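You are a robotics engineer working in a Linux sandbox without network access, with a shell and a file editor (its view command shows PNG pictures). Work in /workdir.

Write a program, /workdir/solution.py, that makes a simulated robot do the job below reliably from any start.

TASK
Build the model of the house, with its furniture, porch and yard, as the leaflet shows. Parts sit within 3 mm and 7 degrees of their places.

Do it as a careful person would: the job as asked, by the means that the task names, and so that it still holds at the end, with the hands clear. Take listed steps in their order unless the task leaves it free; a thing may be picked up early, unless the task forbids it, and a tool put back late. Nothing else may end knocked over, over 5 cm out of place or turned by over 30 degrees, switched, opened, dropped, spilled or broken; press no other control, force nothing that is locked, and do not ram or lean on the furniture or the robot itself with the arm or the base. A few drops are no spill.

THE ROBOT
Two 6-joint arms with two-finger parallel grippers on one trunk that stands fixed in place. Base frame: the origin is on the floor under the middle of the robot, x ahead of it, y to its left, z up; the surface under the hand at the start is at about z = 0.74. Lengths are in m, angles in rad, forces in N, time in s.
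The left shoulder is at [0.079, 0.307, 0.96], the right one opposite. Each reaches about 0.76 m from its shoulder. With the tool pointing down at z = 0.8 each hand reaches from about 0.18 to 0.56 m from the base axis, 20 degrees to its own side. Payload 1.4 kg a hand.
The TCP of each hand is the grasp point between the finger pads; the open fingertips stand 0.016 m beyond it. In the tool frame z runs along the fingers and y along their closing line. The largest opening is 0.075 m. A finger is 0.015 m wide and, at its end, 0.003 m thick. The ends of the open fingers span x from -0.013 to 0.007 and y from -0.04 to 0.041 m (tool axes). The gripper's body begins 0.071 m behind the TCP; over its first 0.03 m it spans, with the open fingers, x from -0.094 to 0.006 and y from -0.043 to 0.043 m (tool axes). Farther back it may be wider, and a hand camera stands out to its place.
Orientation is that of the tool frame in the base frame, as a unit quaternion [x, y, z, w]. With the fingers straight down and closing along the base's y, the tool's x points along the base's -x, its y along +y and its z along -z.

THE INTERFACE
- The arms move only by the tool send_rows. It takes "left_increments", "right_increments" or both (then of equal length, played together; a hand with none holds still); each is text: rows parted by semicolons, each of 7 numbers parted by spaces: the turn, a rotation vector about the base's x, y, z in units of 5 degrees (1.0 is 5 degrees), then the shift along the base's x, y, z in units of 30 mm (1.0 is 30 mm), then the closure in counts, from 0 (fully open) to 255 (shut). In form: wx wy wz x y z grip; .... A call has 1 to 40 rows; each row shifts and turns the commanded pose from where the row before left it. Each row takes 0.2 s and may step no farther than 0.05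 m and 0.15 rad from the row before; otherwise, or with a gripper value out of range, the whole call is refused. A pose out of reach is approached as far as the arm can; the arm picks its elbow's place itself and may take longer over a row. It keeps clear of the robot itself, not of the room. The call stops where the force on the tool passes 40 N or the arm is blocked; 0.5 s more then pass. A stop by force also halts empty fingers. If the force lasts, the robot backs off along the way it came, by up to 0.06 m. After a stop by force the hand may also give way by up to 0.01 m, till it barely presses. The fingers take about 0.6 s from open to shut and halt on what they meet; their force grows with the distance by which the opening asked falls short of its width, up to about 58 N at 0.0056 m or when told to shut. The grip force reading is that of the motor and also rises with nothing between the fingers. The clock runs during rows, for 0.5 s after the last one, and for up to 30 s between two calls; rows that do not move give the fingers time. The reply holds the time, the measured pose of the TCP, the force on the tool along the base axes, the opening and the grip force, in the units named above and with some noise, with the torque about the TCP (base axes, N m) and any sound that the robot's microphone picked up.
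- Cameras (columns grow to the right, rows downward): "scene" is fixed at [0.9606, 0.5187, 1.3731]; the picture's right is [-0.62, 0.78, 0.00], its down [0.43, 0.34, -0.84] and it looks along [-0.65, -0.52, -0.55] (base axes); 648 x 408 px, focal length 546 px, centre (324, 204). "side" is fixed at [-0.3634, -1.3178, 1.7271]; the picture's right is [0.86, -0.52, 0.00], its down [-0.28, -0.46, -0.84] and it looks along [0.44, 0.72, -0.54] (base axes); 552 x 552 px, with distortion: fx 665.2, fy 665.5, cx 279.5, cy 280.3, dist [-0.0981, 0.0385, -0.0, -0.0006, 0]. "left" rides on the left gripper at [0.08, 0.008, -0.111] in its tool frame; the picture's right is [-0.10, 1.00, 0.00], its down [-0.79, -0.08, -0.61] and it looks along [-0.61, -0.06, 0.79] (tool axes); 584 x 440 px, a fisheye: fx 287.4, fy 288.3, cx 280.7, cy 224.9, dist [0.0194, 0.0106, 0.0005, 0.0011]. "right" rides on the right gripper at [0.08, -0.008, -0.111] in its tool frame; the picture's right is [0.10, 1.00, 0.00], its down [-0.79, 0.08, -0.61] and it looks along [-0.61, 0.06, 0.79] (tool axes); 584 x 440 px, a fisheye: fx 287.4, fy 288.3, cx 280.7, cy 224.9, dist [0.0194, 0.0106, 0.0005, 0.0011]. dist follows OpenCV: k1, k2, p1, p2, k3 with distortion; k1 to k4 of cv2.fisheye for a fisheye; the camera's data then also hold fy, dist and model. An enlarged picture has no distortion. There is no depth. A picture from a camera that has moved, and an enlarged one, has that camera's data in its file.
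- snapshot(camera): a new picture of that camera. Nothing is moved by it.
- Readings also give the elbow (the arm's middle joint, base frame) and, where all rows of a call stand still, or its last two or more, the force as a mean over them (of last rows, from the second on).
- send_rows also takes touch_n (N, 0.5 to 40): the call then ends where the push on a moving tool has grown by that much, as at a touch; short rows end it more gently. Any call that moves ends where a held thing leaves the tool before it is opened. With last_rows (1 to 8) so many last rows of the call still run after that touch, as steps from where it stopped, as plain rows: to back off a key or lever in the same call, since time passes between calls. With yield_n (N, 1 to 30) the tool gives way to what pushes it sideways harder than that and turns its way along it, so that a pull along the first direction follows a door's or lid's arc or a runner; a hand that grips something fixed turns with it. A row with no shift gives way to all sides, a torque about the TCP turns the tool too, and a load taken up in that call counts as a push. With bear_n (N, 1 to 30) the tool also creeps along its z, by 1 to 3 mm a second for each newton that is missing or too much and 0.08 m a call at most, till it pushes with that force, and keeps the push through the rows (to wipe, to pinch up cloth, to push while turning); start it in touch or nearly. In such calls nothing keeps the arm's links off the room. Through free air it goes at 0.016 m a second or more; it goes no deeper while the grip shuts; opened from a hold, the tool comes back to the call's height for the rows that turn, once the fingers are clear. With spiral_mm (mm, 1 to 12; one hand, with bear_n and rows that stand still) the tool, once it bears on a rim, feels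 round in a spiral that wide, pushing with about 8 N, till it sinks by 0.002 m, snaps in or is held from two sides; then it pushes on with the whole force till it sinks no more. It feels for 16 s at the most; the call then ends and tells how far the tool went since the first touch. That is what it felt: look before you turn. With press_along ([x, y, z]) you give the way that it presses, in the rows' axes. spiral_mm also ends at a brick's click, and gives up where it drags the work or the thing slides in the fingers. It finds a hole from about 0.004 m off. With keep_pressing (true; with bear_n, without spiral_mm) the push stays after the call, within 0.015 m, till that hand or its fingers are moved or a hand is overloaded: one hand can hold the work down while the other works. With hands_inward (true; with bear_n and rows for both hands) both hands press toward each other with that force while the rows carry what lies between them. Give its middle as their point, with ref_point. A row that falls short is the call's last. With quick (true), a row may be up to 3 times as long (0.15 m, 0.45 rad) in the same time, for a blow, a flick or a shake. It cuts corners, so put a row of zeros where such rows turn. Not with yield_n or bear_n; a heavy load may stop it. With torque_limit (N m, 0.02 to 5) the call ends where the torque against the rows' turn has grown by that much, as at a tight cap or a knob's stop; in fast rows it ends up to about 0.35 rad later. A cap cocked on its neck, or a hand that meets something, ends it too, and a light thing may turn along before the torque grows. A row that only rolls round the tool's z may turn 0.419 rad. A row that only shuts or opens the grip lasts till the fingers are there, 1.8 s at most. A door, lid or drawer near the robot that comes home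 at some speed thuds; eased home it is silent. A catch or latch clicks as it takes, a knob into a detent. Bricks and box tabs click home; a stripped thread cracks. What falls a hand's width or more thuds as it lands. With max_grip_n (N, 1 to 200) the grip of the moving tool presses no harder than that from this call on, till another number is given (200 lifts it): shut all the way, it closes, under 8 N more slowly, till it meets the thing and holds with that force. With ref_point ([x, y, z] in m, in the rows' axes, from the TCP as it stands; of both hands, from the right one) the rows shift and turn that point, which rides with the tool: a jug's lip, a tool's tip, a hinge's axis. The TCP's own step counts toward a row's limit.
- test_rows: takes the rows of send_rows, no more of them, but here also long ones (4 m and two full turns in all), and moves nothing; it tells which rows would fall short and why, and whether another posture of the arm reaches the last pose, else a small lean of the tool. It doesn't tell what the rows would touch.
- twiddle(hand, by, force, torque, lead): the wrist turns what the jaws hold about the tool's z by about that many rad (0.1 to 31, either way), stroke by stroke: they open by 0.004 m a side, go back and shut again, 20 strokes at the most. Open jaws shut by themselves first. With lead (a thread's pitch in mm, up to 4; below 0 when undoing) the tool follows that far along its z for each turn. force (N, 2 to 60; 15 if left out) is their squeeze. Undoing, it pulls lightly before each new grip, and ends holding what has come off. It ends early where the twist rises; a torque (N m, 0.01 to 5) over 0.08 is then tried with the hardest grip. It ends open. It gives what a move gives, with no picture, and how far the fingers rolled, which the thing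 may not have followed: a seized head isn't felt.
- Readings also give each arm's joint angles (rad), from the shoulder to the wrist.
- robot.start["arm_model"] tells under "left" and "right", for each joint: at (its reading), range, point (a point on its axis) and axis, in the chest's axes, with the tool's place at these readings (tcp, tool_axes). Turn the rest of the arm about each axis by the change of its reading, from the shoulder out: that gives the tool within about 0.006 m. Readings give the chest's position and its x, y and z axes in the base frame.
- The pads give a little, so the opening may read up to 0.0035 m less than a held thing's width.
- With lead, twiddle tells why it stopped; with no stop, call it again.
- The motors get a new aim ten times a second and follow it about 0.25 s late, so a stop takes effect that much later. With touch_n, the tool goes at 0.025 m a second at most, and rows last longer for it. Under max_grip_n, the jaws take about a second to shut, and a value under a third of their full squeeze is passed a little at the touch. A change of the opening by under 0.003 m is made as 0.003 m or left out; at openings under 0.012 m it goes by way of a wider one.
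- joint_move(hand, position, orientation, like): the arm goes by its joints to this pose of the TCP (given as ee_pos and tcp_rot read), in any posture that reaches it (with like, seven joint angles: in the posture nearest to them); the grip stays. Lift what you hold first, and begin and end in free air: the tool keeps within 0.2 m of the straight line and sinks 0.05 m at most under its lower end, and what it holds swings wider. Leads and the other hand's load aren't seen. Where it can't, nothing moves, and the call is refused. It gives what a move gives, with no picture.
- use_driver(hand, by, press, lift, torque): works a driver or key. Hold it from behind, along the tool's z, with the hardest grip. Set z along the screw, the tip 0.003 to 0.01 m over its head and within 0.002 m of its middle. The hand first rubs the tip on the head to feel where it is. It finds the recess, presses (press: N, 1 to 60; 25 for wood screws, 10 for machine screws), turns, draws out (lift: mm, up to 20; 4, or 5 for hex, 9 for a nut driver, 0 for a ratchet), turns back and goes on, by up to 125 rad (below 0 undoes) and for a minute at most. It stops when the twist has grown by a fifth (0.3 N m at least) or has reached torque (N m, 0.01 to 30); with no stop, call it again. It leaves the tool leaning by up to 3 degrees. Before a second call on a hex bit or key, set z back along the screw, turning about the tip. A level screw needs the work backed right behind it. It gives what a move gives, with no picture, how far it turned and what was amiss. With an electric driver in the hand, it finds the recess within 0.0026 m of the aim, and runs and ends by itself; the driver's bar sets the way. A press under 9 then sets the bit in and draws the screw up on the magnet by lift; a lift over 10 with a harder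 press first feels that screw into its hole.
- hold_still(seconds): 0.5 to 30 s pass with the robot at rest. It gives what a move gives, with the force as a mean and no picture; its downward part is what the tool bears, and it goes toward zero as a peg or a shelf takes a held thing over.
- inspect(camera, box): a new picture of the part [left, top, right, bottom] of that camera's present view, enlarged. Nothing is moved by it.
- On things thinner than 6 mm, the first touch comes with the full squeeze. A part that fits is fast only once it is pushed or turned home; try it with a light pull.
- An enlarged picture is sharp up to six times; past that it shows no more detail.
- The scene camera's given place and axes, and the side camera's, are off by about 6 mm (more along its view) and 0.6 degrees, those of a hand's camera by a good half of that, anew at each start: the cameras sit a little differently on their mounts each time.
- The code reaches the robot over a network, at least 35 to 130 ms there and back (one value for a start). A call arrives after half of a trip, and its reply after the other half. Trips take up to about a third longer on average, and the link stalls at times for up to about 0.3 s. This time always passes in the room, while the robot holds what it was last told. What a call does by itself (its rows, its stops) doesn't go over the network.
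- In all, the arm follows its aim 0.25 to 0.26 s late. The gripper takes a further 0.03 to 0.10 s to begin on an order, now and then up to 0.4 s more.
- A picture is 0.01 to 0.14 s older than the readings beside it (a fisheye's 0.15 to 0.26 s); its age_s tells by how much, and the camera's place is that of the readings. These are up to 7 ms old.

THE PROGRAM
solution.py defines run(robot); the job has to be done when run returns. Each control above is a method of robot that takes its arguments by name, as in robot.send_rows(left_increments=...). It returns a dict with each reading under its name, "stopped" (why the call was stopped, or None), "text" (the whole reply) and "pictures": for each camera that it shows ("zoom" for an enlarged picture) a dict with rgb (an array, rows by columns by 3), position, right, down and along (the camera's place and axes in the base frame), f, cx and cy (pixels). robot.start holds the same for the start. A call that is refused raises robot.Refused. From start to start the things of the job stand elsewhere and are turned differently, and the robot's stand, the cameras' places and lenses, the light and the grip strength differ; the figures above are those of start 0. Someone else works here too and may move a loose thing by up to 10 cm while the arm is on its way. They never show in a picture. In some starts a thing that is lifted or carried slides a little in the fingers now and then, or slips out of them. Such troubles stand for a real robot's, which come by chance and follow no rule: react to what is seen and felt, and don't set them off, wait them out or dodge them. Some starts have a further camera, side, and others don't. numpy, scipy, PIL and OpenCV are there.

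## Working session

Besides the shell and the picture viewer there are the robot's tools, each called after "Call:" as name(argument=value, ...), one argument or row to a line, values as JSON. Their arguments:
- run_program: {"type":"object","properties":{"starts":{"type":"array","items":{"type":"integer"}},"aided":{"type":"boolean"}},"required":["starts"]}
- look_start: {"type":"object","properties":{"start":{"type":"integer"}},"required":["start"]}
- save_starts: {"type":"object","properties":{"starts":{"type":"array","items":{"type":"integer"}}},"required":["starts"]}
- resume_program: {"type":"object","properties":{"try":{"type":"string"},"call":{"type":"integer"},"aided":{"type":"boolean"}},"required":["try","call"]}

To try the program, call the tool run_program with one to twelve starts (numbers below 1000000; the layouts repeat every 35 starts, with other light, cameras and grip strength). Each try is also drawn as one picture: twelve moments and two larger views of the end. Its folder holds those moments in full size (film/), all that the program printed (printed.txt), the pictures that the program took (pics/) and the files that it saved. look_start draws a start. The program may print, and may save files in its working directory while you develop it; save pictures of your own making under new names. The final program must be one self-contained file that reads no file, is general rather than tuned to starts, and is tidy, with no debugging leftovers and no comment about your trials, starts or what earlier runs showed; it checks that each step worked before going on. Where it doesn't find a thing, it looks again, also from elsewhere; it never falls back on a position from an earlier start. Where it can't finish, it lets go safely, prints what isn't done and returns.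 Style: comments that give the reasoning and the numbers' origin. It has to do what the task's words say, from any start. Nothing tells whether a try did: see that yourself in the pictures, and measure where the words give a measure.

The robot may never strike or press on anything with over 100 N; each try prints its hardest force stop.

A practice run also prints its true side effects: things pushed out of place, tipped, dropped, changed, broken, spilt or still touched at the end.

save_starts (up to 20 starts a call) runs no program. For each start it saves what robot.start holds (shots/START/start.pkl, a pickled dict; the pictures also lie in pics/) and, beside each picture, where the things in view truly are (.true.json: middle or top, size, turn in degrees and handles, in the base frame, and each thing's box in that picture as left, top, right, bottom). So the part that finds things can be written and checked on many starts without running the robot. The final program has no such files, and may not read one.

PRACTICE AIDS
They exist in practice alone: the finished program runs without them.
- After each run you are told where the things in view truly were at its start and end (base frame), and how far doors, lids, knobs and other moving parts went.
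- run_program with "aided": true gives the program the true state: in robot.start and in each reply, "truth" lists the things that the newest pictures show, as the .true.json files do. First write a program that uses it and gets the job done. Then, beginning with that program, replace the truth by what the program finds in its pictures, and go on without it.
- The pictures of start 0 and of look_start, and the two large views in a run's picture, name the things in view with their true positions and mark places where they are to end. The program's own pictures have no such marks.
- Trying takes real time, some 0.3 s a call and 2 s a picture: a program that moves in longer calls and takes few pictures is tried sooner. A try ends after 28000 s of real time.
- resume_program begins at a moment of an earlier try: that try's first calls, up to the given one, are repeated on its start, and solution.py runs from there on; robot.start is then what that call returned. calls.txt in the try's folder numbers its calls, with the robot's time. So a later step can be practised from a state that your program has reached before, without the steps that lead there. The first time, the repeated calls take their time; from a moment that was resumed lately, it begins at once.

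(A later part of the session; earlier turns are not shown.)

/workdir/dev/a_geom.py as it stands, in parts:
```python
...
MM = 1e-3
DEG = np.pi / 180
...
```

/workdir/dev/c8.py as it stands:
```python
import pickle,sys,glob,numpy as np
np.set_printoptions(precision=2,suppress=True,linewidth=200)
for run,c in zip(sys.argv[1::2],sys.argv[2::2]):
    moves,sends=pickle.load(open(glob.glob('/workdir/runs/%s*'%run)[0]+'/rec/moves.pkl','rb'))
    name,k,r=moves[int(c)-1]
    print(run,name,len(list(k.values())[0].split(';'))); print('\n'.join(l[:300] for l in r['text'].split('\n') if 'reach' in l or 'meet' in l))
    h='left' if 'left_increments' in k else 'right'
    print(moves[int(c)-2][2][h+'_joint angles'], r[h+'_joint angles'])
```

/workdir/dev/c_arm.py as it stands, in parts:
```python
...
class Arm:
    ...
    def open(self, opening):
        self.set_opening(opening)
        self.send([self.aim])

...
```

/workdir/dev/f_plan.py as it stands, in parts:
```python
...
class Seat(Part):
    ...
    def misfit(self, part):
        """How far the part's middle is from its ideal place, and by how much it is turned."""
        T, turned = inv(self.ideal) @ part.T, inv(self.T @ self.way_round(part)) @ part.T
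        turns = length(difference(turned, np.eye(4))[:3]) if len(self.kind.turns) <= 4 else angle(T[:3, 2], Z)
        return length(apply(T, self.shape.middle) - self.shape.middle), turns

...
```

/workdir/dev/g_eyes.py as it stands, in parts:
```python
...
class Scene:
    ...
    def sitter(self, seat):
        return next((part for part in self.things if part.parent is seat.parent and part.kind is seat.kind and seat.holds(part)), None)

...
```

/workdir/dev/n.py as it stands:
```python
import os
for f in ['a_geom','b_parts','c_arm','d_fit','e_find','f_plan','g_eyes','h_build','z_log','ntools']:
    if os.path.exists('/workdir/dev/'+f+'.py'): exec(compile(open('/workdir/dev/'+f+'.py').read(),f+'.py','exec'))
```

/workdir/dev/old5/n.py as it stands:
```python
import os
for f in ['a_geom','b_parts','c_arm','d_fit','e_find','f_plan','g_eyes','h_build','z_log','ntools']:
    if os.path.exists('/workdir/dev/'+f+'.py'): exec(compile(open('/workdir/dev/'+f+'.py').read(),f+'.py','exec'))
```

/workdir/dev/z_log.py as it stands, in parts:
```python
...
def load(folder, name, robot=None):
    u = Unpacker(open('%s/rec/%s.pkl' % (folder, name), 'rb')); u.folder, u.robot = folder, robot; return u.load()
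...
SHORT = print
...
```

```bash
cd /workdir/dev; for a in "029_start30 915 945" "029_start72 815 850"; do echo == $a; ./lg $a | cut -c1-150 | grep -E "TAKE|near|confirm|find |TROUBLE|^  m.*(roof|chimney)" | head -12; done; grep -l "does not show before\|has moved" ../runs/02[5-9]*/printed.txt | while read f; do echo $f $(grep -h "does not show before\|has moved" $f | cut -c9-70); done
```

```text
== 029_start30 915 945
 TAKE c920 right chimney_p (329.8 -376.3 756.2 yaw -24.6 lean 1.1) width 15.5 lean 19 [0 0 11]
  m180 c922 p[349] FAILED 0.7s lawn_base 0.50/7 chimney_p 0.12/60 | cam[-0.1 0.1 0.1 0.1 0.6 -0.3] chimney_p[0 0 0.1 -0.5 0.6 0 ]
TROUBLE c922 step 20 the chimney pot does not show before the right hand
 confirm chimney_p (329.8 -376.3 756.2 yaw -24.6 lean 1.1)
  find chimney pot 1 25 0.04 (343.9 -387.6 759.9 yaw 7.2 lean 9.6) 0.1s
  find chimney pot 1 25 0.01 (343.4 -360.6 755.3 yaw 35.4 lean 85.4) 0.3s
  find chimney pot 1 25 0.03 (346.4 -386.9 768.3 yaw -176.4 lean 173.0) 0.2s
  near chimney pot 0.07 (350.1 -383.6 772.8 yaw -20.3 lean 26.4) [23.5 -13.2 5.4 20.3 -7.3 16.6] 0.7s
  find chimney pot 1 700 0.18 (374.0 -373.6 751.1 yaw -20.3 lean 30.6) 0.6s
  find chimney pot 1 2549 0.11 (385.8 -367.5 757.2 yaw 23.7 lean 11.6) 0.4s
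  find chimney pot 2 700 0.39 (384.3 -367.4 758.5 yaw -55.6 lean 94.8) 0.6s
 confirm chimney_p (384.3 -367.4 758.5 yaw -55.6 lean 94.8)
== 029_start72 815 850
 TAKE c821 right roof (417.9 -302.8 755.4 yaw 90.3 lean 4.6) width 24.0 lean 21 [0 0 59]
  m167 c824 p[319] FAILED 0.4s roof 0.47/307 | cam[0.1 0 -0.1 0.2 0.5 -0.6] roof[0 -0.2 -0.4 -0.1 1 0.3]
TROUBLE c824 step 19 the roof does not show before the right hand
 confirm roof (417.9 -302.8 755.4 yaw 90.3 lean 4.6)
  find roof 1 256 0.52 (420.1 -302.1 755.7 yaw 90.4 lean 0.7) 0.3s
  find roof 1 256 0.13 (375.0 -328.8 841.4 yaw 7.0 lean 93.4) 0.4s
  find roof 1 256 0.10 (455.0 -240.3 817.4 yaw 111.6 lean 155.1) 0.4s
  find roof 1 256 0.12 (387.2 -317.8 798.6 yaw 79.0 lean 122.7) 0.4s
  find roof 1 256 0.09 (475.1 -231.3 822.5 yaw -93.4 lean 178.6) 0.4s
  near roof 0.53 (418.5 -302.5 755.3 yaw 90.3 lean 2.9) [0 -1.7 0.1 0.7 0.3 -0.1] 2.2s
 TAKE c829 right roof (418.5 -302.5 755.3 yaw 90.3 lean 2.9) width 24.0 lean 17 [0 0 59]
  m170 c832 p[322] ok 0.8s lawn_base 0.65/59 roof 0.67/242 | cam[0 0 0 0.1 0.2 -0.1] roof[0.4 -2.6 0.2 1.6 0.1 0.6]
../runs/025_start19/printed.txt c108 step 1 the sofa does not show before the left hand c114 step 1 the sofa does not show before the left hand c121 step 1 the sofa does not show before the left hand
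../runs/025_start20/printed.txt c104 step 1 the sofa does not show before the left hand c111 step 1 the sofa does not show before the left hand c117 step 1 the sofa does not show before the left hand
../runs/025_start4/printed.txt c105 step 1 the sofa does not show before the left hand
../runs/026_start10/printed.txt c677 step 14 the bed does not show before the right hand
../runs/026_start15/printed.txt c713 step 15 the long blue wall does not show before the left
../runs/026_start28/printed.txt c553 step 14 the bed does not show before the left hand
../runs/026_start3/printed.txt c432 step 10 the sign does not show before the right hand c443 step 10 the sign does not show before the right hand c454 step 10 the sign does not show before the right hand
../runs/026_start35/printed.txt c425 step 10 the sign does not show before the right hand c438 step 10 the sign does not show before the right hand
../runs/026_start89/printed.txt c451 step 9 the porch roof does not show before the left hand
../runs/028_start59/printed.txt c138 step 2 the table does not show before the left hand
../runs/029_start30/printed.txt c922 step 20 the chimney pot does not show before the right ha
../runs/029_start72/printed.txt c824 step 19 the roof does not show before the right hand
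```

```bash
cd /workdir/dev; grep -n "^def route" -B22 -A48 f_plan.py
```

```text
112-            room[ok] = np.minimum(room[ok], arm.clearance(q, openings[ok], obstacles))
113-            ok = ok[room[ok] > (spare - 0.05) * 0.03]
114-    cost[ok] = ((angle(tools[ok, 0, :3, 2], -Z) / (45 * DEG)) ** 2 + 2 * (1 - np.minimum(ease[ok] / 0.3, 1)) ** 2
115-                + 2 * (1 - np.minimum(room[ok] / (5 * MM), 1)) ** 2)
116-    return cost.reshape(shape)
117-
118-
119-def take_costs(arm, kind, T, grasps, widths, obstacles, spare=SPARES[0]):
120-    """For a part that stands at T: by grasp and by the way round."""
121-    tools = T @ kind.turns @ grasps[:, None]
122-    ways = np.stack([tools, backed(tools), shifted(tools, Z * (kind.depth + 10 * MM))], 2)
123-    return rate(arm, ways, widths[:, None] + TAKE_GAP, obstacles, spare)
124-
125-
126-def put_costs(arm, seat, grasps, widths, obstacles, spare=SPARES[0], short=0):
127-    """By grasp and by the way round. The part is let go short of its seat by this much."""
128-    held = seat.kind.turns @ grasps[:, None]
129-    low = seat.above(short) @ held
130-    ways = np.stack([low, seat.above(seat.gates[0] + OVERHEAD) @ held, backed(low, STANDOFF / 2)], 2)
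131-    return rate(arm, ways, widths[:, None] + LEAVE_GAP, obstacles, spare)
132-
133-
134:def route(arm, goal, obstacles):
135-    """Joint angles to go through to goal, keeping a margin from all things, except near the two ends."""
136-    ends = np.array([arm.q, goal])
137-    load = arm.cargo
138-    opening = arm.opening if arm.load else max(arm.opening, WIDEST * (1 - arm.grip / 255))
139-    room = arm.clearances(ends, opening, obstacles, load)
140-
141-    def free(q):
142-        need = (room - MM + slope * length((q[:, None] - ends) * LEVERS)[..., None]).min(1).clip(None, margin)
143-        return (arm.clearances(q, opening, obstacles, load) >= need).all(1)
144-
145-    tools = arm.tool(ends)
146-    exits = [way for d in (0.03, 0.06, 0.1) for way in (shifted(tools, Z * d), backed(tools, d))]
147-    for slope, count, margin in ((0.25, 0, MARGIN), (0.25, 150, MARGIN), (0.1, 400, MARGIN), (0.05, 400, MARGIN / 2), (0, 400, MARGIN / 3)):
148-        between = ends[0] + RANDOM.uniform(-0.2, 1.2, (count, 1)).clip(0, 1) * (ends[1] - ends[0])
149-        between += RANDOM.normal(size=(count, 6)) * RANDOM.uniform(0, 0.35, (count, 1))
150-        nodes = arm.joints(np.concatenate([*exits, shifted(arm.tool(between), RANDOM.uniform(0, 0.18, (count, 1)) * Z)]), 1)
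151-        nodes = np.vstack([arm.trail[-8 if count else -1:], nodes[slack(nodes) > 0]])
152-        nodes = np.vstack([ends, nodes[free(nodes)][:70]])
153-        span = length((nodes[:, None] - nodes) * LEVERS)
154-        cost, sound = span + 0.04, set()
155-        # Legs are checked only as the shortest way comes to need them.
156-        for _ in range(150):
157-            distance, before = dijkstra(cost, indices=0, return_predecessors=True)
158-            if np.isinf(distance[1]):
159-                break
160-            path = [1]
161-            while path[0]:
162-                path.insert(0, before[path[0]])
163-            for a, b in itertools.pairwise(path):
164-                if (a, b) not in sound and not free(np.linspace(nodes[a], nodes[b], int(span[a, b] / 0.01) + 3)).all():
165-                    cost[a, b] = cost[b, a] = np.inf
166-                    break
167-                sound.add((a, b))
168-            else:
169-                return nodes[path[1:]]
170-    raise NoWay(f'the {arm.name} arm has no free way')
171-
172-
173-def viewpoints(arm, target, distances, obstacles, bearing=CLEAR_VIEW):
174-    """The joint angles from which the hand's camera has target at this angle from the tool's axis."""
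175-    azimuth, pitch, roll, distance = (v.ravel() for v in np.meshgrid(
176-        np.arange(0, 360, 20) * DEG, np.arange(10, 81, 14) * DEG, np.array([0, -35, 35, -70, 70]) * DEG, distances))
177-    sight = about(2, azimuth) @ about(1, -pitch) @ about(2, roll)
178-    R = sight @ about(1, bearing) @ DOWN
179-    q = arm.joints(pose(R, target + sight[:, :, 2] * distance[:, None] - R @ inv(arm.hand.local)[:3, 3]), 2)
180-    q = q[slack(q) > 0.1]
181-    return q[arm.clearance(q, WIDEST, obstacles, arm.cargo) > MARGIN] if len(q) else q
182-
```

```bash
cd /workdir/dev; cat e_find.py
```

```text
# ----------------------------------------------------------------------------------------------
# Finding: many poses of a shape are scored against all pictures at once, and the best are bred on.
# ----------------------------------------------------------------------------------------------

# The paints as the cameras show them in middling light.
COLOURS = {'beige': (206, 183, 141), 'blue': (90, 100, 104), 'brick': (106, 58, 43), 'brown': (78, 50, 31),
           'chimney': (128, 64, 49), 'green': (103, 128, 68), 'grey': (85, 81, 76), 'leaf': (59, 81, 47),
           'orange': (200, 115, 60), 'red': (172, 85, 70), 'rug': (66, 38, 28), 'slate': (95, 91, 90),
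           'sofa': (105, 81, 52), 'tan': (105, 80, 55), 'trunk': (55, 43, 26), 'white': (178, 162, 138),
           'yellow': (158, 122, 42)}
# Directions all round, about 14 degrees apart.
LOOKS = (about(2, np.arange(200) * 2.39996) @ about(1, np.arccos(np.linspace(0.995, -0.995, 200))))[:, :, 2]
SAMPLES = 48
FAN = np.cos((np.arange(8)[:, None] - np.arange(0, 8, 2)) * np.pi / 8) ** 2  # how much each edge direction has of four others
# The scores from which a find is worth a closer look, is believed after one, and needs none; no wrong pose gets the last.
FOUND, LIKELY, SURE, CERTAIN = 0.19, 0.28, 0.36, 0.6


def tone(rgb):
    """Hue and brightness, in units of how much light and shade change them."""
    r, g, b = np.moveaxis(np.log(np.asarray(rgb, np.float32) + 10), -1, 0)
    return np.stack([(r - g) / 0.15, (b - g) / 0.18, (r + g + b) / 3 / 0.55], -1)


@functools.cache
def appearance(shape, look):
    """What shows of a shape from one direction: rows of edge point, its direction, face point, its tone."""
    eye = shape.middle + LOOKS[look] * max(0.25, 2 * shape.radius)
    points, along = shape.seen_edges(eye, shape.radius / 16)
    rays = unit(RANDOM.uniform(shape.low, shape.high, (400, 3)) - eye)
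    reach = shape.cast(eye, rays)
    faces = eye + rays[np.isfinite(reach)] * reach[np.isfinite(reach), None]
    faces = [(*point, *tone(COLOURS[name])) for point, name in zip(faces, shape.colours(faces)) if name] or [(np.nan,) * 6]
    return np.c_[np.resize(RANDOM.permutation(np.c_[points, unit(along)]), (SAMPLES, 6)), np.resize(faces, (SAMPLES, 6))].astype(np.float32)


def edge_maps(view):
    """For each pixel, how far it is (in thirds of a pixel) to an edge of each of eight directions."""
    gain = 8 / np.sqrt((view.image.mean(2, keepdims=True) + 40) / 160)
    dx, dy = (cv2.Sobel(view.image, cv2.CV_32F, *order, scale=1 / 8) * gain for order in ((1, 0), (0, 1)))
    floor = max(16, 2.5 * np.median(np.hypot(dx, dy).max(2)))  # well above this camera's grain
    edges = cv2.Canny(dx.astype(np.int16), dy.astype(np.int16), floor, 1.7 * floor, L2gradient=True) > 0
    slant = np.arctan2(2 * (dx * dy).sum(2), (dx * dx - dy * dy).sum(2)) / 2 + np.pi / 2
    maps = [cv2.distanceTransform(np.uint8(~edges | (np.abs(np.sin(slant - k * np.pi / 8)) > 0.33)), cv2.DIST_L2, 3)
            for k in range(8)]
    return np.minimum(3 * np.stack(maps, -1), 255).astype(np.uint8)


class Search:
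    """Some pictures, and the bodies that are known to stand in them."""
    STEP = 4  # pixels between the rays that tell what the known bodies hide

    def __init__(self, views, known):
        self.views, self.known = views, list(known)
        self.edges, self.tones = [edge_maps(view) for view in views], [tone(view.image) for view in views]
        grids = [np.stack(np.meshgrid(*(np.arange(0, n, self.STEP) + 1.5 for n in view.size)), -1) for view in views]
        self.rays = [view.rays(grid).reshape(-1, 3) for view, grid in zip(views, grids)]
        self.depths = [view.depth(rays, known).reshape(grid.shape[:2]) for view, rays, grid in zip(views, self.rays, grids)]
        for view in views:
            view.claim(known, known)

    def add(self, body):
        self.known.append(body)
        for view, rays, depth in zip(self.views, self.rays, self.depths):
            np.minimum(depth, body.cast(view.eye, rays).reshape(depth.shape), out=depth)
            view.claim([body], self.known, anew=False)

    def prospects(self, shape, middles):
        """By view and by place: the pixel of a shape's middle, the pixels to a metre there, and whether it shows."""
        for view, depth in zip(self.views, self.depths):
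            sight = apply(inv(view.camera.T), middles)
            pixels, density = view.pixels(sight), view.f[0] / length(sight)
            u, v = (pixels + 0.5).clip(0, view.size - 1).astype(int).T
            clear = view.inside(pixels) & (depth[v // self.STEP, u // self.STEP] > length(sight))
            near = view.inside(pixels, -0.7 * shape.radius * density) & (sight[:, 2] > 0)
            yield u, v, density, clear * 0.5 + near * 0.5

    def score(self, shape, poses, blur, rough=False):
        """How well the shape shows at each pose, from 0 to 1, with edges allowed to be off by blur.

        A rough score makes do with a quarter of the samples, in each pose's three best views.
        """
        total, weight = np.zeros(len(poses)), np.zeros(len(poses))
        samples = SAMPLES // 4 if rough else SAMPLES
        _, _, densities, shown = np.stack(list(self.prospects(shape, apply(poses, shape.middle))), 1)
        ranks = np.argsort(np.argsort(-densities * shown, 0), 0)
        used = (shown > 0) & (ranks < (3 if rough else 8))
        for view, edges, tones, depth, density, some in zip(self.views, self.edges, self.tones, self.depths, densities, used):
            for chunk in np.array_split(np.flatnonzero(some), some.sum() // 2000 + 1) if some.any() else ():
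                M = (inv(view.camera.T) @ poses[chunk]).astype(np.float32)
                looks, which = np.unique((-apply(M, shape.middle)[:, None] @ M[:, :3, :3] @ LOOKS.T)[:, 0].argmax(1), return_inverse=True)
                rows = np.array([appearance(shape, look)[:samples] for look in looks])[which]

                def lookup(points):
                    pixels = np.nan_to_num(view.pixels(points), nan=-9)
                    u, v = np.moveaxis((pixels + 0.5).clip(0, view.size - 1).astype(int), -1, 0)
                    return pixels, u, v, view.inside(pixels) & (depth[v // self.STEP, u // self.STEP] > length(points) - 8 * MM)

                points = apply(M, rows[..., :3])
                pixels, u, v, seen = lookup(points)
                k = direction(view.pixels(points + 1e-3 * rows[..., 3:6] @ M[:, :3, :3].swapaxes(1, 2)) - pixels)
                width = 3 * np.maximum(blur * density[chunk], 1.2)[:, None]
                along, across = (np.exp(-0.5 * (edges[v, u, (k + n) % 8] / width) ** 2) for n in (0, 4))
                # In clutter there are edges of every direction; those across count against.
                telling = seen * np.where(view.claimed(pixels, k), 0.2, 1)
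                hits = (along - 0.4 * along * across) * telling * (telling > 0.5)
                line = hits.sum(1) / (telling.sum(1) + 1)
                # Long lines of other things fit a shape's edges of one direction only; so its worst direction counts, too.
                worst = (((hits[:, None] @ FAN[k])[:, 0] + line[:, None]) / ((telling[:, None] @ FAN[k])[:, 0] + 1)).min(1)
                line = np.sqrt(line * worst)
                _, u, v, lit = lookup(apply(M, rows[:, :samples // 2, 6:9]))
                alike = np.nan_to_num(np.exp(-0.5 * length(tones[v, u] - rows[:, :samples // 2, 9:]) ** 2))
                paint = ((alike * lit).sum(1) + 0.5) / (lit.sum(1) + 1)
                # A picture counts as far as it shows the shape whole and large.
                share = seen.mean(1) * np.minimum(shape.radius * density[chunk] / 30, 1)
                total[chunk] += share * line * (0.25 + 0.75 * paint)
                weight[chunk] += share
        return total / (weight + 0.15)

    def likely(self, shape, places):
        """The places, raised onto what is under them; first those with the shape's colours and edges all round."""
        places = np.c_[places[:, :2], self.ground(places)]
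        paints = tone([COLOURS[solid.colour] for solid in shape.solids if solid.colour])
        sums = np.zeros((3, len(places)))
        prospects = self.prospects(shape, places + Z * 0.6 * (shape.high - shape.low).min())
        for edges, tones, (u, v, density, shown) in zip(self.edges, self.tones, prospects):
            radius = shape.radius * density
            weight = (shown == 1) * np.minimum(radius / 30, 1) ** 2
            sums += (weight, weight * np.exp(-0.5 * length(tones[v, u][:, None] - paints).min(1) ** 2),
                     weight * np.exp(-0.5 * (edges[v, u] / (3 * 0.6 * radius[:, None])) ** 2).mean(1))
        return places[np.argsort(-sums[1] * sums[2] / (sums[0] + 0.15) ** 2)]

    def ground(self, points):
        """The height of the known bodies under these points."""
        sky = np.r_[points.mean(0)[:2], 100]
        rays = unit(points - sky)
        return 100 + rays[:, 2] * cast(self.known, sky, rays)

    def seeds(self, kind, rests, places):
        """The poses of a kind resting in these ways at these places, turned all round."""
        step = min(1.3 * grid_step(kind.shape) / kind.shape.radius, 30 * DEG)
        poses = []
        for rest in rests:
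            full = 2 * np.pi / (len(kind.turns) if abs(rest[2, 2]) > 0.99 else 1)
            turns = about(2, np.linspace(0, full, int(np.ceil(full / step)), endpoint=False))
            poses.append((pose(turns[:, None], places) @ rest).reshape(-1, 4, 4))
        return np.concatenate(poses)

    def breed(self, shape, seeds, scatter, blur, keep=4):
        """The best few distinct poses near the seeds. scatter is how far off a seed may be."""
        if len(seeds) > 3000:
            seeds = seeds[np.argsort(-self.score(shape, seeds, blur, rough=True))[:max(1000, len(seeds) // 40)]]
        poses = distinct(shape, seeds[np.argsort(-self.score(shape, seeds, blur))], 2 * blur, 12 * keep)
        centring = pose(p=shape.middle)
        for narrowing, count in ((0.8, 8), (0.6, 5), (0.45, 3), (0.3, 2), (0.2, 1)):
            changes = RANDOM.normal(size=(len(poses), 32, 6)) * scatter * narrowing
            changes[:, 0] = 0
            changes[:, :12, [0, 1, 5]] = 0  # most things stand level on what is under them
            children = nudged(poses[:, None] @ centring, changes) @ inv(centring)
            scores = self.score(shape, children.reshape(-1, 4, 4), blur * narrowing).reshape(len(poses), -1)
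            poses = children[np.arange(len(poses)), scores.argmax(1)][np.argsort(-scores.max(1))]
            poses = distinct(shape, poses, blur, count * keep)
        return poses

    def sound(self, shape, poses):
        """1 for a pose that rests on the known bodies; less if it hangs in the air or sticks in them."""
        inside = (gaps(apply(poses, shape.core), 0, self.known) < -0.5 * MM).mean(1)
        resting = gaps(apply(poses, shape.skin(6 * MM)), 0, self.known).min(1) < 4 * MM
        return np.clip(1.25 - 4 * inside, 0, 1) * np.where(resting, 1, 0.6)

    def polish(self, shape, poses, covariance, reach):
        """Fit each of these poses; the best score and pose."""
        results = []
        for T in poses:
            body = Body(shape, T)
            fit([(view, body) for view in self.views], self.known, {body: (T, covariance)}, reach)
            results.append(body.T)
        scores = self.score(shape, np.array(results), 0.7 * MM) * self.sound(shape, np.array(results))
        return scores.max(), results[scores.argmax()]

    def best(self, shape, seeds, scatter, blur):
        return self.polish(shape, self.breed(shape, seeds, scatter, blur), np.diag(scatter ** 2), 0.7 * blur)

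    def find(self, kind, rests, places):
        """The best score and pose of a part that lies loose at one of these places."""
        step = grid_step(kind.shape)
        tilt = min(8, 0.25 / kind.shape.radius)  # what a step of the mat's height does to a part of this size
        scatter = six((tilt, tilt, min(12, 0.6 * step / kind.shape.radius / DEG)), (0.6 * step / MM, 0.6 * step / MM, 3))
        return self.best(kind.shape, self.seeds(kind, rests, places), scatter, 0.6 * step)

    def near(self, kind, T, loose):
        """The best score and pose of a part that is about at T, but may lean, face the other way or, if loose, lie anyhow."""
        shape = kind.shape
        scatter = six(min(10, 0.4 / shape.radius), 4)
        ways = [T] + [T @ at(yaw=180)] * (len(kind.turns) == 1)
        poses = [self.breed(shape, scattered(way, np.diag((1.5 * scatter) ** 2), 1500), scatter, 3 * MM) for way in ways]
        results = [self.polish(shape, [T, *np.concatenate(poses)], np.diag(scatter ** 2), 2.5 * MM)]
        if loose and results[0][0] < CERTAIN:
            places = grid(shape, *(apply(T, shape.middle) + np.array([[-0.6], [0.7]]) * shape.radius))
            places[:, 2] = self.ground(places)
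            results += [self.find(kind, [rest], places) for rest in kind.rests]
        return max(results, key=lambda result: result[0])


def lattice(xs, ys, yaws):
    x, y, yaw = (v.ravel() for v in np.meshgrid(xs, ys, yaws))
    return at(x, y, 0, yaw)


def grid_step(shape):
    return max(5 * MM, shape.radius / 12)


def grid(shape, low, high):
    """Places over a rectangle of the table, as close as a search for this shape needs them."""
    x, y = np.meshgrid(*(np.arange(a, b, grid_step(shape)) for a, b in zip(low[:2], high[:2])))
    return np.c_[x.ravel(), y.ravel(), np.full(x.size, TABLE_TOP)]
```

```bash
cd /workdir/dev; sed -n '1,111p;183,300p' f_plan.py
```

```text
# ----------------------------------------------------------------------------------------------
# Planning: which hand takes a part by which grasp, and the way there. Costs are in units of
# "about as risky as a tool that leans by 45 degrees"; what can't be done costs inf.
# ----------------------------------------------------------------------------------------------

TAKE_GAP, LEAVE_GAP = 14 * MM, 8 * MM  # how much wider than a part the fingers are before and after
STANDOFF = 40 * MM                     # a hand looks at a part from here, and leaves it to here
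OVERHEAD = 16 * MM                     # a part arrives this far above where it could touch its seat
MARGIN = 18 * MM                       # what a travelling hand keeps from everything
# From its camera, a hand's fingers are seen between 30 and 55 degrees off the tool's axis.
CLEAR_VIEW, BEHIND_FINGERS = 18 * DEG, 42 * DEG
SPARES = 0.05, 0, -0.03                # rad kept from the joints' ends: as a rule, and if need be; room shrinks alike
REGRASP = 5                            # the cost of changing the grasp on the way


class Part(Body):
    def __init__(self, kind, T=None, parent=None):
        super().__init__(kind.shape, T, parent)
        self.kind, self.lost = kind, T is None
        self.shunned = []  # the grasps that have failed on it
        self.alarm = GONE  # the support below which it is doubted
        self.score = 1     # how well it showed at the last close look
        self.searches = self.reseats = self.failures = 0
        self.buried = False  # it sits badly, and what covers it has to come off
        self.squared = None  # in a hand: how it was meant to sit in the fingers

    @property
    def placed(self):
        """Whether it has ever been seen."""
        return self.local is not None

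    @property
    def seated(self):
        return isinstance(self.parent, Part)

    @property
    def play(self):
        """How it may stand in a seat, as a covariance: the narrower its foot, the more it can lean and turn."""
        x, y, _ = np.ptp(self.shape.corners[self.shape.corners[:, 2] <= 0], axis=0) / MM
        axes = np.kron(np.eye(2), self.local[:3, :3])
        return axes @ spread(np.minimum((30 / y, 30 / x, 80 / max(x, y)), 3.5), (0.8, 0.8, 0.4)) @ axes.T

    def square(self):
        """The pads draw a held part between them and square it up; it can only slide and turn along them."""
        self.local = nudged(self.squared, difference(self.local, self.squared) * (0, 1, 0, 1, 0, 1))

    def near(self, other, margin=0):
        return length(self.middle - other.middle) < self.shape.radius + margin


class Seat(Part):
    """A place for a part. Its gates are the heights at which the part has to be threaded on its way down."""

    def __init__(self, kind, local, parent, gates=None, below=None):
        super().__init__(kind, local, parent)
        self.gates, self.below = gates or (kind.depth,), below  # below is the seat of what it is on

    def above(self, height):
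        return shifted(self.T, self.parent.T[:3, 2] * height)

    @property
    def ideal(self):
        """Where it would be if what it is on had no play."""
        return self.below.ideal @ self.local if self.below else self.T

    def way_round(self, part):
        turns = self.kind.turns
        return turns[length(difference(inv(self.T) @ part.T, turns)[:, :3]).argmin()]

    def landing(self, part):
        """Where a part comes to stand that is let go just above it."""
        turn = self.way_round(part)
        return self.T @ nudged(turn, difference(inv(self.T) @ part.T, turn) * (0, 0, 1, 1, 1, 0))

    def misfit(self, part):
        """How far the part's middle is from its ideal place, and by how much it is turned."""
        T, turned = inv(self.ideal) @ part.T, inv(self.T @ self.way_round(part)) @ part.T
        turns = length(difference(turned, np.eye(4))[:3]) if len(self.kind.turns) <= 4 else angle(T[:3, 2], Z)
        return length(apply(T, self.shape.middle) - self.shape.middle), turns

    def holds(self, part):
        """Whether the part is down in it, whatever it makes of the play."""
        *aside, height = apply(inv(self.T), part.T[:3, 3])
        return part.kind is self.kind and np.hypot(*aside) < 4.5 * MM and abs(height) < 3 * MM and self.misfit(part)[1] < 9 * DEG

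    def true(self, part):
        """The task allows 3 mm and 7 degrees. Some is kept for the error of measuring, and for the play of what the floor carries."""
        return all(np.less(self.misfit(part), ((1.4 if self.kind is FLOOR else 2.4) * MM, 5 * DEG)))

    def tolerates(self, part):
        return all(np.less(self.misfit(part), (2.9 * MM, 6.5 * DEG)))


def backed(tool, distance=STANDOFF):
    return tool @ pose(p=-Z * distance)


def rate(arm, tools, openings, obstacles, spare):
    """The cost of each row of tool poses; its first pose is the one at the work."""
    shape = tools.shape[:-3]
    tools, openings = tools.reshape(-1, *tools.shape[-3:]), np.broadcast_to(openings, shape).ravel().clip(None, WIDEST)
    cost, ease, room = np.full(len(tools), np.inf), np.ones(len(tools)), np.ones(len(tools))
    ok = np.flatnonzero((slack(joints_for(arm.side, tools[:, 0])) > -0.35) & (tools[:, 0, 2, 2] < 0.3))
    for k in range(tools.shape[1]):
        if len(ok):
            q = arm.joints(tools[ok, k], 2)
            ease[ok] = np.minimum(ease[ok], slack(q))
            q, ok = q[ease[ok] > spare], ok[ease[ok] > spare]
        if len(ok):

def telling(eye, body, others, blind):
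    """How many of a body's edge points show from eye, and how well they tell its place along blind."""
    points, along = body.shape.seen_edges(apply(inv(body.T), eye), body.shape.radius / 16)
    sight = apply(body.T, points) - eye
    across = unit(np.cross(sight, along @ body.T[:3, :3].T))[cast(others, eye, unit(sight)) > length(sight) - 0.3 * MM]
    return (0.08 + (across @ blind) ** 2).sum()


def meetings(giver, taker, given, taken, widths, part, obstacles):
    """The giver's joint angles at which both hands can have the part by these grasps, or None."""
    places = np.array(list(itertools.product((0.27, 0.33, 0.39), (-0.12, -0.04, 0.04, 0.12), (0.88, 0.93, 0.98, 1.03))))
    poses = pose(Rotation.random(6000, RANDOM).as_matrix(), RANDOM.choice(places, 6000)) @ pose(p=-part.shape.middle)
    poses = poses[(slack(joints_for(giver.side, poses @ given)) > 0.1) & (slack(joints_for(taker.side, poses @ taken)) > 0.1)]
    if not len(poses):
        return None
    cost = poses[:, 2, 3] * 10  # the lower, the shorter a fall
    for arm, grasp, width in zip((giver, taker), (given, taken), widths):
        cost = cost + rate(arm, np.stack([poses @ grasp, backed(poses @ grasp)], 1), width + TAKE_GAP, obstacles, 0.15)
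    for k in np.argsort(cost)[:min(12, np.isfinite(cost).sum())]:
        q = giver.joints(poses[k] @ given)
        taking = taker.joints(np.array([poses[k] @ taken, backed(poses[k] @ taken)]))
        if (gaps(apply(poses[k], part.shape.skin(8 * MM)), 0, obstacles).min() > 15 * MM
                and taker.clearance(taking, widths[1] + TAKE_GAP, giver.bodies(q, widths[0] + LEAVE_GAP)).min() > 2 * MM):
            return q
    return None


def next_move(arms, part, seat, spots, obstacles, spare):
    """The first move of the cheapest way to get a part into its seat.

    ('take', arm, grasp, width), ('put', arm, seat, turn) or ('pass', giver, q, taker, grasp, width).
    If no one grasp will do, the part is set down at one of the spots, or changes hands, or both.
    """
    kind, holder = part.kind, next((arm for arm in arms if arm.load is part), None)
    grasps, widths, costs = kind.grasps
    if spare < SPARES[0] and not holder:  # where the usual grasps won't do, one between them may
        pinch = pose(p=Z * Kind.PINCH)
        changes = RANDOM.uniform(-1, 1, (3, len(grasps), 6)) * six((0, 5, 0), (2, 0, 2))
        grasps = np.concatenate([grasps, *(grasps @ pinch @ nudged(np.eye(4), changes) @ inv(pinch))])
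        widths, costs = np.tile(widths, 4), np.r_[costs, np.tile(costs + 0.3, 3)]
    for grasp in part.shunned:
        costs = costs + 1.5 * np.exp(-length(difference(kind.turns @ grasps[:, None], grasp) / six(20, 6)).min(1) ** 2)
    if holder:
        own = inv(part.local)[None], np.array([holder.opening + MM])
        starts = {holder: (np.zeros(1), *own)}
    else:
        taking = {arm: take_costs(arm, kind, part.T, grasps, widths, obstacles, spare) + costs[:, None] for arm in arms}
        starts = {arm: (cost.min(1), grasps, widths) for arm, cost in taking.items()}
    allowance = (min(spare, 0), kind.drop) if holder else (SPARES[0], 0)
    options = []

    def offer(cost, arm, i, move):
        if np.isfinite(cost):
            grasp = None if holder else kind.turns[taking[arm][i].argmin()] @ grasps[i]
            options.append((cost, move if holder else ('take', arm, grasp, widths[i])))

    def offer_puts(place, then):
        for arm, (cost, held, held_widths) in starts.items():
            some = np.flatnonzero(np.isfinite(cost))
            if len(some):
                total = put_costs(arm, place, held[some], held_widths[some], obstacles, *allowance) + cost[some, None] + then
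                i, k = np.unravel_index(total.argmin(), total.shape)
                offer(total.min(), arm, some[i], ('put', arm, place, kind.turns[k]))

    def best():
        return min(options, key=lambda option: option[0], default=(np.inf, None))

    offer_puts(seat, 0)
    if spots and best()[0] > REGRASP + 3:
        finish = {arm: put_costs(arm, seat, grasps, widths, obstacles).min(1) + costs for arm in arms}
        useful = []
        for spot in spots():
            then = min((take_costs(arm, kind, spot.T, grasps[ok], widths[ok], obstacles).min(1) + cost[ok]).min(initial=np.inf)
                       for arm, cost in finish.items() for ok in [np.isfinite(cost)])
            if np.isfinite(then) and (holder or length(spot.middle - part.middle) > 5 * MM):
                useful.append((spot, then + REGRASP))
                offer_puts(*useful[-1])
            if len(options) > 8:
                break
        if best()[0] > 2 * REGRASP + 5:
            for giver, (cost, held, held_widths) in starts.items():
                taker = next(arm for arm in arms if arm is not giver)
                onward = np.min([finish[taker]] + [put_costs(taker, spot, grasps, widths, obstacles).min(1) + then + costs
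                                                   for spot, then in useful[:4]], 0)
                for total, i, grasp, width in passes(kind, (cost, held, held_widths), (onward, grasps, widths))[:25]:
                    q = meetings(giver, taker, held[i], grasp, (held_widths[i], width), part, obstacles)
                    if q is not None:
                        offer(total + REGRASP, giver, i, ('pass', giver, q, taker, grasp, width))
                        break
    if not options:
        raise NoWay(f'no grasp brings the {kind.name} to its place')
    return best()[1]


def passes(kind, giving, taking):
    """Pairs of grasps that leave room for both hands, cheapest first: cost, giver's number, grasp, width."""
    (cost, held, held_widths), (onward, grasps, widths) = giving, taking
    turns = kind.turns[::max(1, len(kind.turns) // 4)]
    takers = np.flatnonzero(np.isfinite(onward))
    takers = takers[np.argsort(onward[takers] + RANDOM.random(len(takers)))[:70]]
    pairs = []
    for i in np.argsort(cost + RANDOM.random(len(cost)))[:min(20, np.isfinite(cost).sum())] if len(takers) else ():
        giver = [Body(hand_shape(round((held_widths[i] + LEAVE_GAP) / MM)), held[i])]
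        tools = turns[:, None] @ grasps[takers]
        room = gaps(apply(tools, hand_points(np.minimum(widths[takers] + TAKE_GAP, WIDEST))), HAND_RADII, giver).min(2)
        pairs += [(cost[i] + onward[takers[j]] + 2 * (1 - min(room[k, j] / (10 * MM), 1)), i, tools[k, j], widths[takers[j]])
                  for k, j in zip(*np.nonzero(room > 3 * MM))]
    return sorted(pairs, key=lambda pair: pair[0])
```

```bash
cd /workdir/dev; ./mk; cat > d1.py <<'E'
exec(open('n.py').read())
rows=[]
for F in sorted(sum((glob.glob('/workdir/runs/%s*'%a) for a in sys.argv[1:]),[])):
    b=load(F,'end'); r=[np.divide(s.misfit(b.sitter(s)),(MM,DEG)) if b.sitter(s) else (np.nan,np.nan) for s in b.seats]; rows.append(r)
rows=np.array(rows)
for s,c in zip(b.seats,rows.swapaxes(0,1)): SHORT('%-18s mm mean %.1f max %.1f   deg mean %.1f max %.1f'%(s.kind.name,np.nanmean(c[:,0]),np.nanmax(c[:,0]),np.nanmean(c[:,1]),np.nanmax(c[:,1])))
E
python3 d1.py 028 029; ./lg 029_start32 150 175 | cut -c1-140 | grep -v "fixed"| head -30; python3 c8.py 029_start32 162 | cut -c1-600
```

```text
sofa               mm mean 0.6 max 1.1   deg mean 1.3 max 2.4
table              mm mean 0.5 max 0.8   deg mean 0.8 max 1.9
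doorway wall       mm mean 0.9 max 1.9   deg mean 1.5 max 2.6
long brick wall    mm mean 0.7 max 1.2   deg mean 1.1 max 2.9
short brick wall   mm mean 1.0 max 2.1   deg mean 1.8 max 3.7
short brick wall   mm mean 0.9 max 2.0   deg mean 0.9 max 2.6
column             mm mean 0.5 max 0.7   deg mean 0.7 max 2.1
column             mm mean 0.5 max 0.9   deg mean 0.4 max 0.8
porch roof         mm mean 1.1 max 1.4   deg mean 0.7 max 1.2
sign               mm mean 0.5 max 0.8   deg mean 0.4 max 0.8
tree               mm mean 1.0 max 1.6   deg mean 0.5 max 1.0
tree               mm mean 0.5 max 0.8   deg mean 0.3 max 1.1
upper floor        mm mean 0.8 max 1.3   deg mean 0.7 max 1.0
bed                mm mean 0.8 max 1.4   deg mean 0.9 max 1.8
long blue wall     mm mean 1.6 max 2.4   deg mean 0.8 max 1.8
long blue wall     mm mean 1.4 max 2.1   deg mean 0.6 max 1.5
short blue wall    mm mean 0.8 max 1.4   deg mean 2.3 max 3.9
short blue wall    mm mean 1.0 max 1.6   deg mean 2.1 max 3.3
roof               mm mean 0.8 max 1.3   deg mean 0.6 max 1.1
chimney pot        mm mean 0.9 max 1.7   deg mean 0.9 max 1.7
   glide c150 19 [0 0 0 2.2 0.4 0 ] lead [2 -21 3 9 -4 6] F [1 1 -1]
STEP c150 t393 mem 894
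 PUT c150 left table SPOT (278.9 1.8 778.7 yaw -10.0 lean 0.0) lean 10
   travel left 3 6.2s [0.2 0 -0.1 -0.2 1.3 1.3]
   travel right 1 2.8s [-0.1 0 -0.2 0.8 -1.2 1.7]
  m43 c156 p[60, 61] ok 1.0s lawn_base 0.77/643 table 0.73/426 | cam[0.2 0 -0.1 0.3 -0.6 0.2] cam[0 -0.4 0.2 1.1 0.6 0.9] table[-0.3 -0.6 0.
     rel [-0.2 -0.1 -0.3 0.6 1.9 32.2]
   glide c157 28 [0 0.1 0 0.3 -1.1 0 ] lead [3 9 -2 -5 -4 4] F [0 1 1]
  m44 c159 p[62, 63] ok 0.6s lawn_base 0.78/581 table 0.74/400 | cam[0.2 0.1 0.1 -0.2 0.3 0.2] cam[0 0.1 0 0 0.1 0 ] table[-0.2 -0.3 0.2 0.1
     rel [-0.2 0.3 0.2 0.2 -0.7 4 ]
   fix c160 4 [0 0.1 0 0.2 -0.2 -0.1] lead [4 8 0 -6 3 5] F [1 -1 2]
TROUBLE c162 step 2 the left arm stopped: a pose was out of reach
STEP c163 t411 mem 894
 confirm table (278.8 2.4 778.6 yaw -10.1 lean 0.1)
   travel right 4 7.3s [0.1 0.2 -0.1 0.3 0.4 0.8]
  m45 c168 p[64] ok 0.3s lawn_base 0.76/530 | cam[0.2 -0.2 0.1 0.9 1.4 0.6]
   travel right 1 2.2s [-0.2 0.2 0.2 1.1 -1 -3.4]
  m46 c170 p[65] ok 0.4s lawn_base 0.74/709 | cam[-0.2 0.2 0.1 0.2 0 -0.5]
  find table 1 81 0.60 (278.8 1.9 778.9 yaw 169.8 lean 0.2) 0.4s
  find table 1 81 0.19 (265.2 9.1 784.4 yaw 1.1 lean 69.3) 0.4s
  find table 1 81 0.19 (256.1 -9.4 798.7 yaw 83.9 lean 91.3) 0.4s
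  find table 1 81 0.24 (279.1 2.0 793.7 yaw -14.4 lean 169.4) 0.8s
  near table 0.60 (278.8 1.9 778.9 yaw 169.8 lean 0.2) [-0.3 -0.2 179.8 0 -0.6 0.3] 2.8s
  there
STEP c170 t427 mem 894
 TAKE c170 right table (278.8 1.9 778.9 yaw 169.8 lean 0.2) width 25.6 lean 0 [0 0 18]
   travel right 1 1.5s [0.2 -0.5 0 -0.4 -0.1 2.1]
  m47 c172 p[66] ok 0.3s lawn_base 0.75/524 table 0.69/119 | cam[-0.2 0 0 0.6 -0.3 0.2] table[-0.6 0.2 0 0.1 -0.2 -0.4]
   glide c173 41 [0.5 0 0.1 0.1 1.6 2.3] lead [3 5 8 -4 0 1] F [0 0 0]
   fix c174 5 [-0.2 -0.3 0.1 0 -0.4 0.1] lead [1 4 4 -1 1 2] F [0 0 1]
029_start32 send_rows 11
left hand out of reach, approached as far as the arm can: row 4 (row 4: the arm would meet the other arm; short by 0.006 m and 0.0 rad)
[1.044, 0.85, 0.0, 1.328, 1.084, 1.682, -0.712] [1.045, 0.843, 0.0, 1.302, 1.121, 1.684, -0.709]
```

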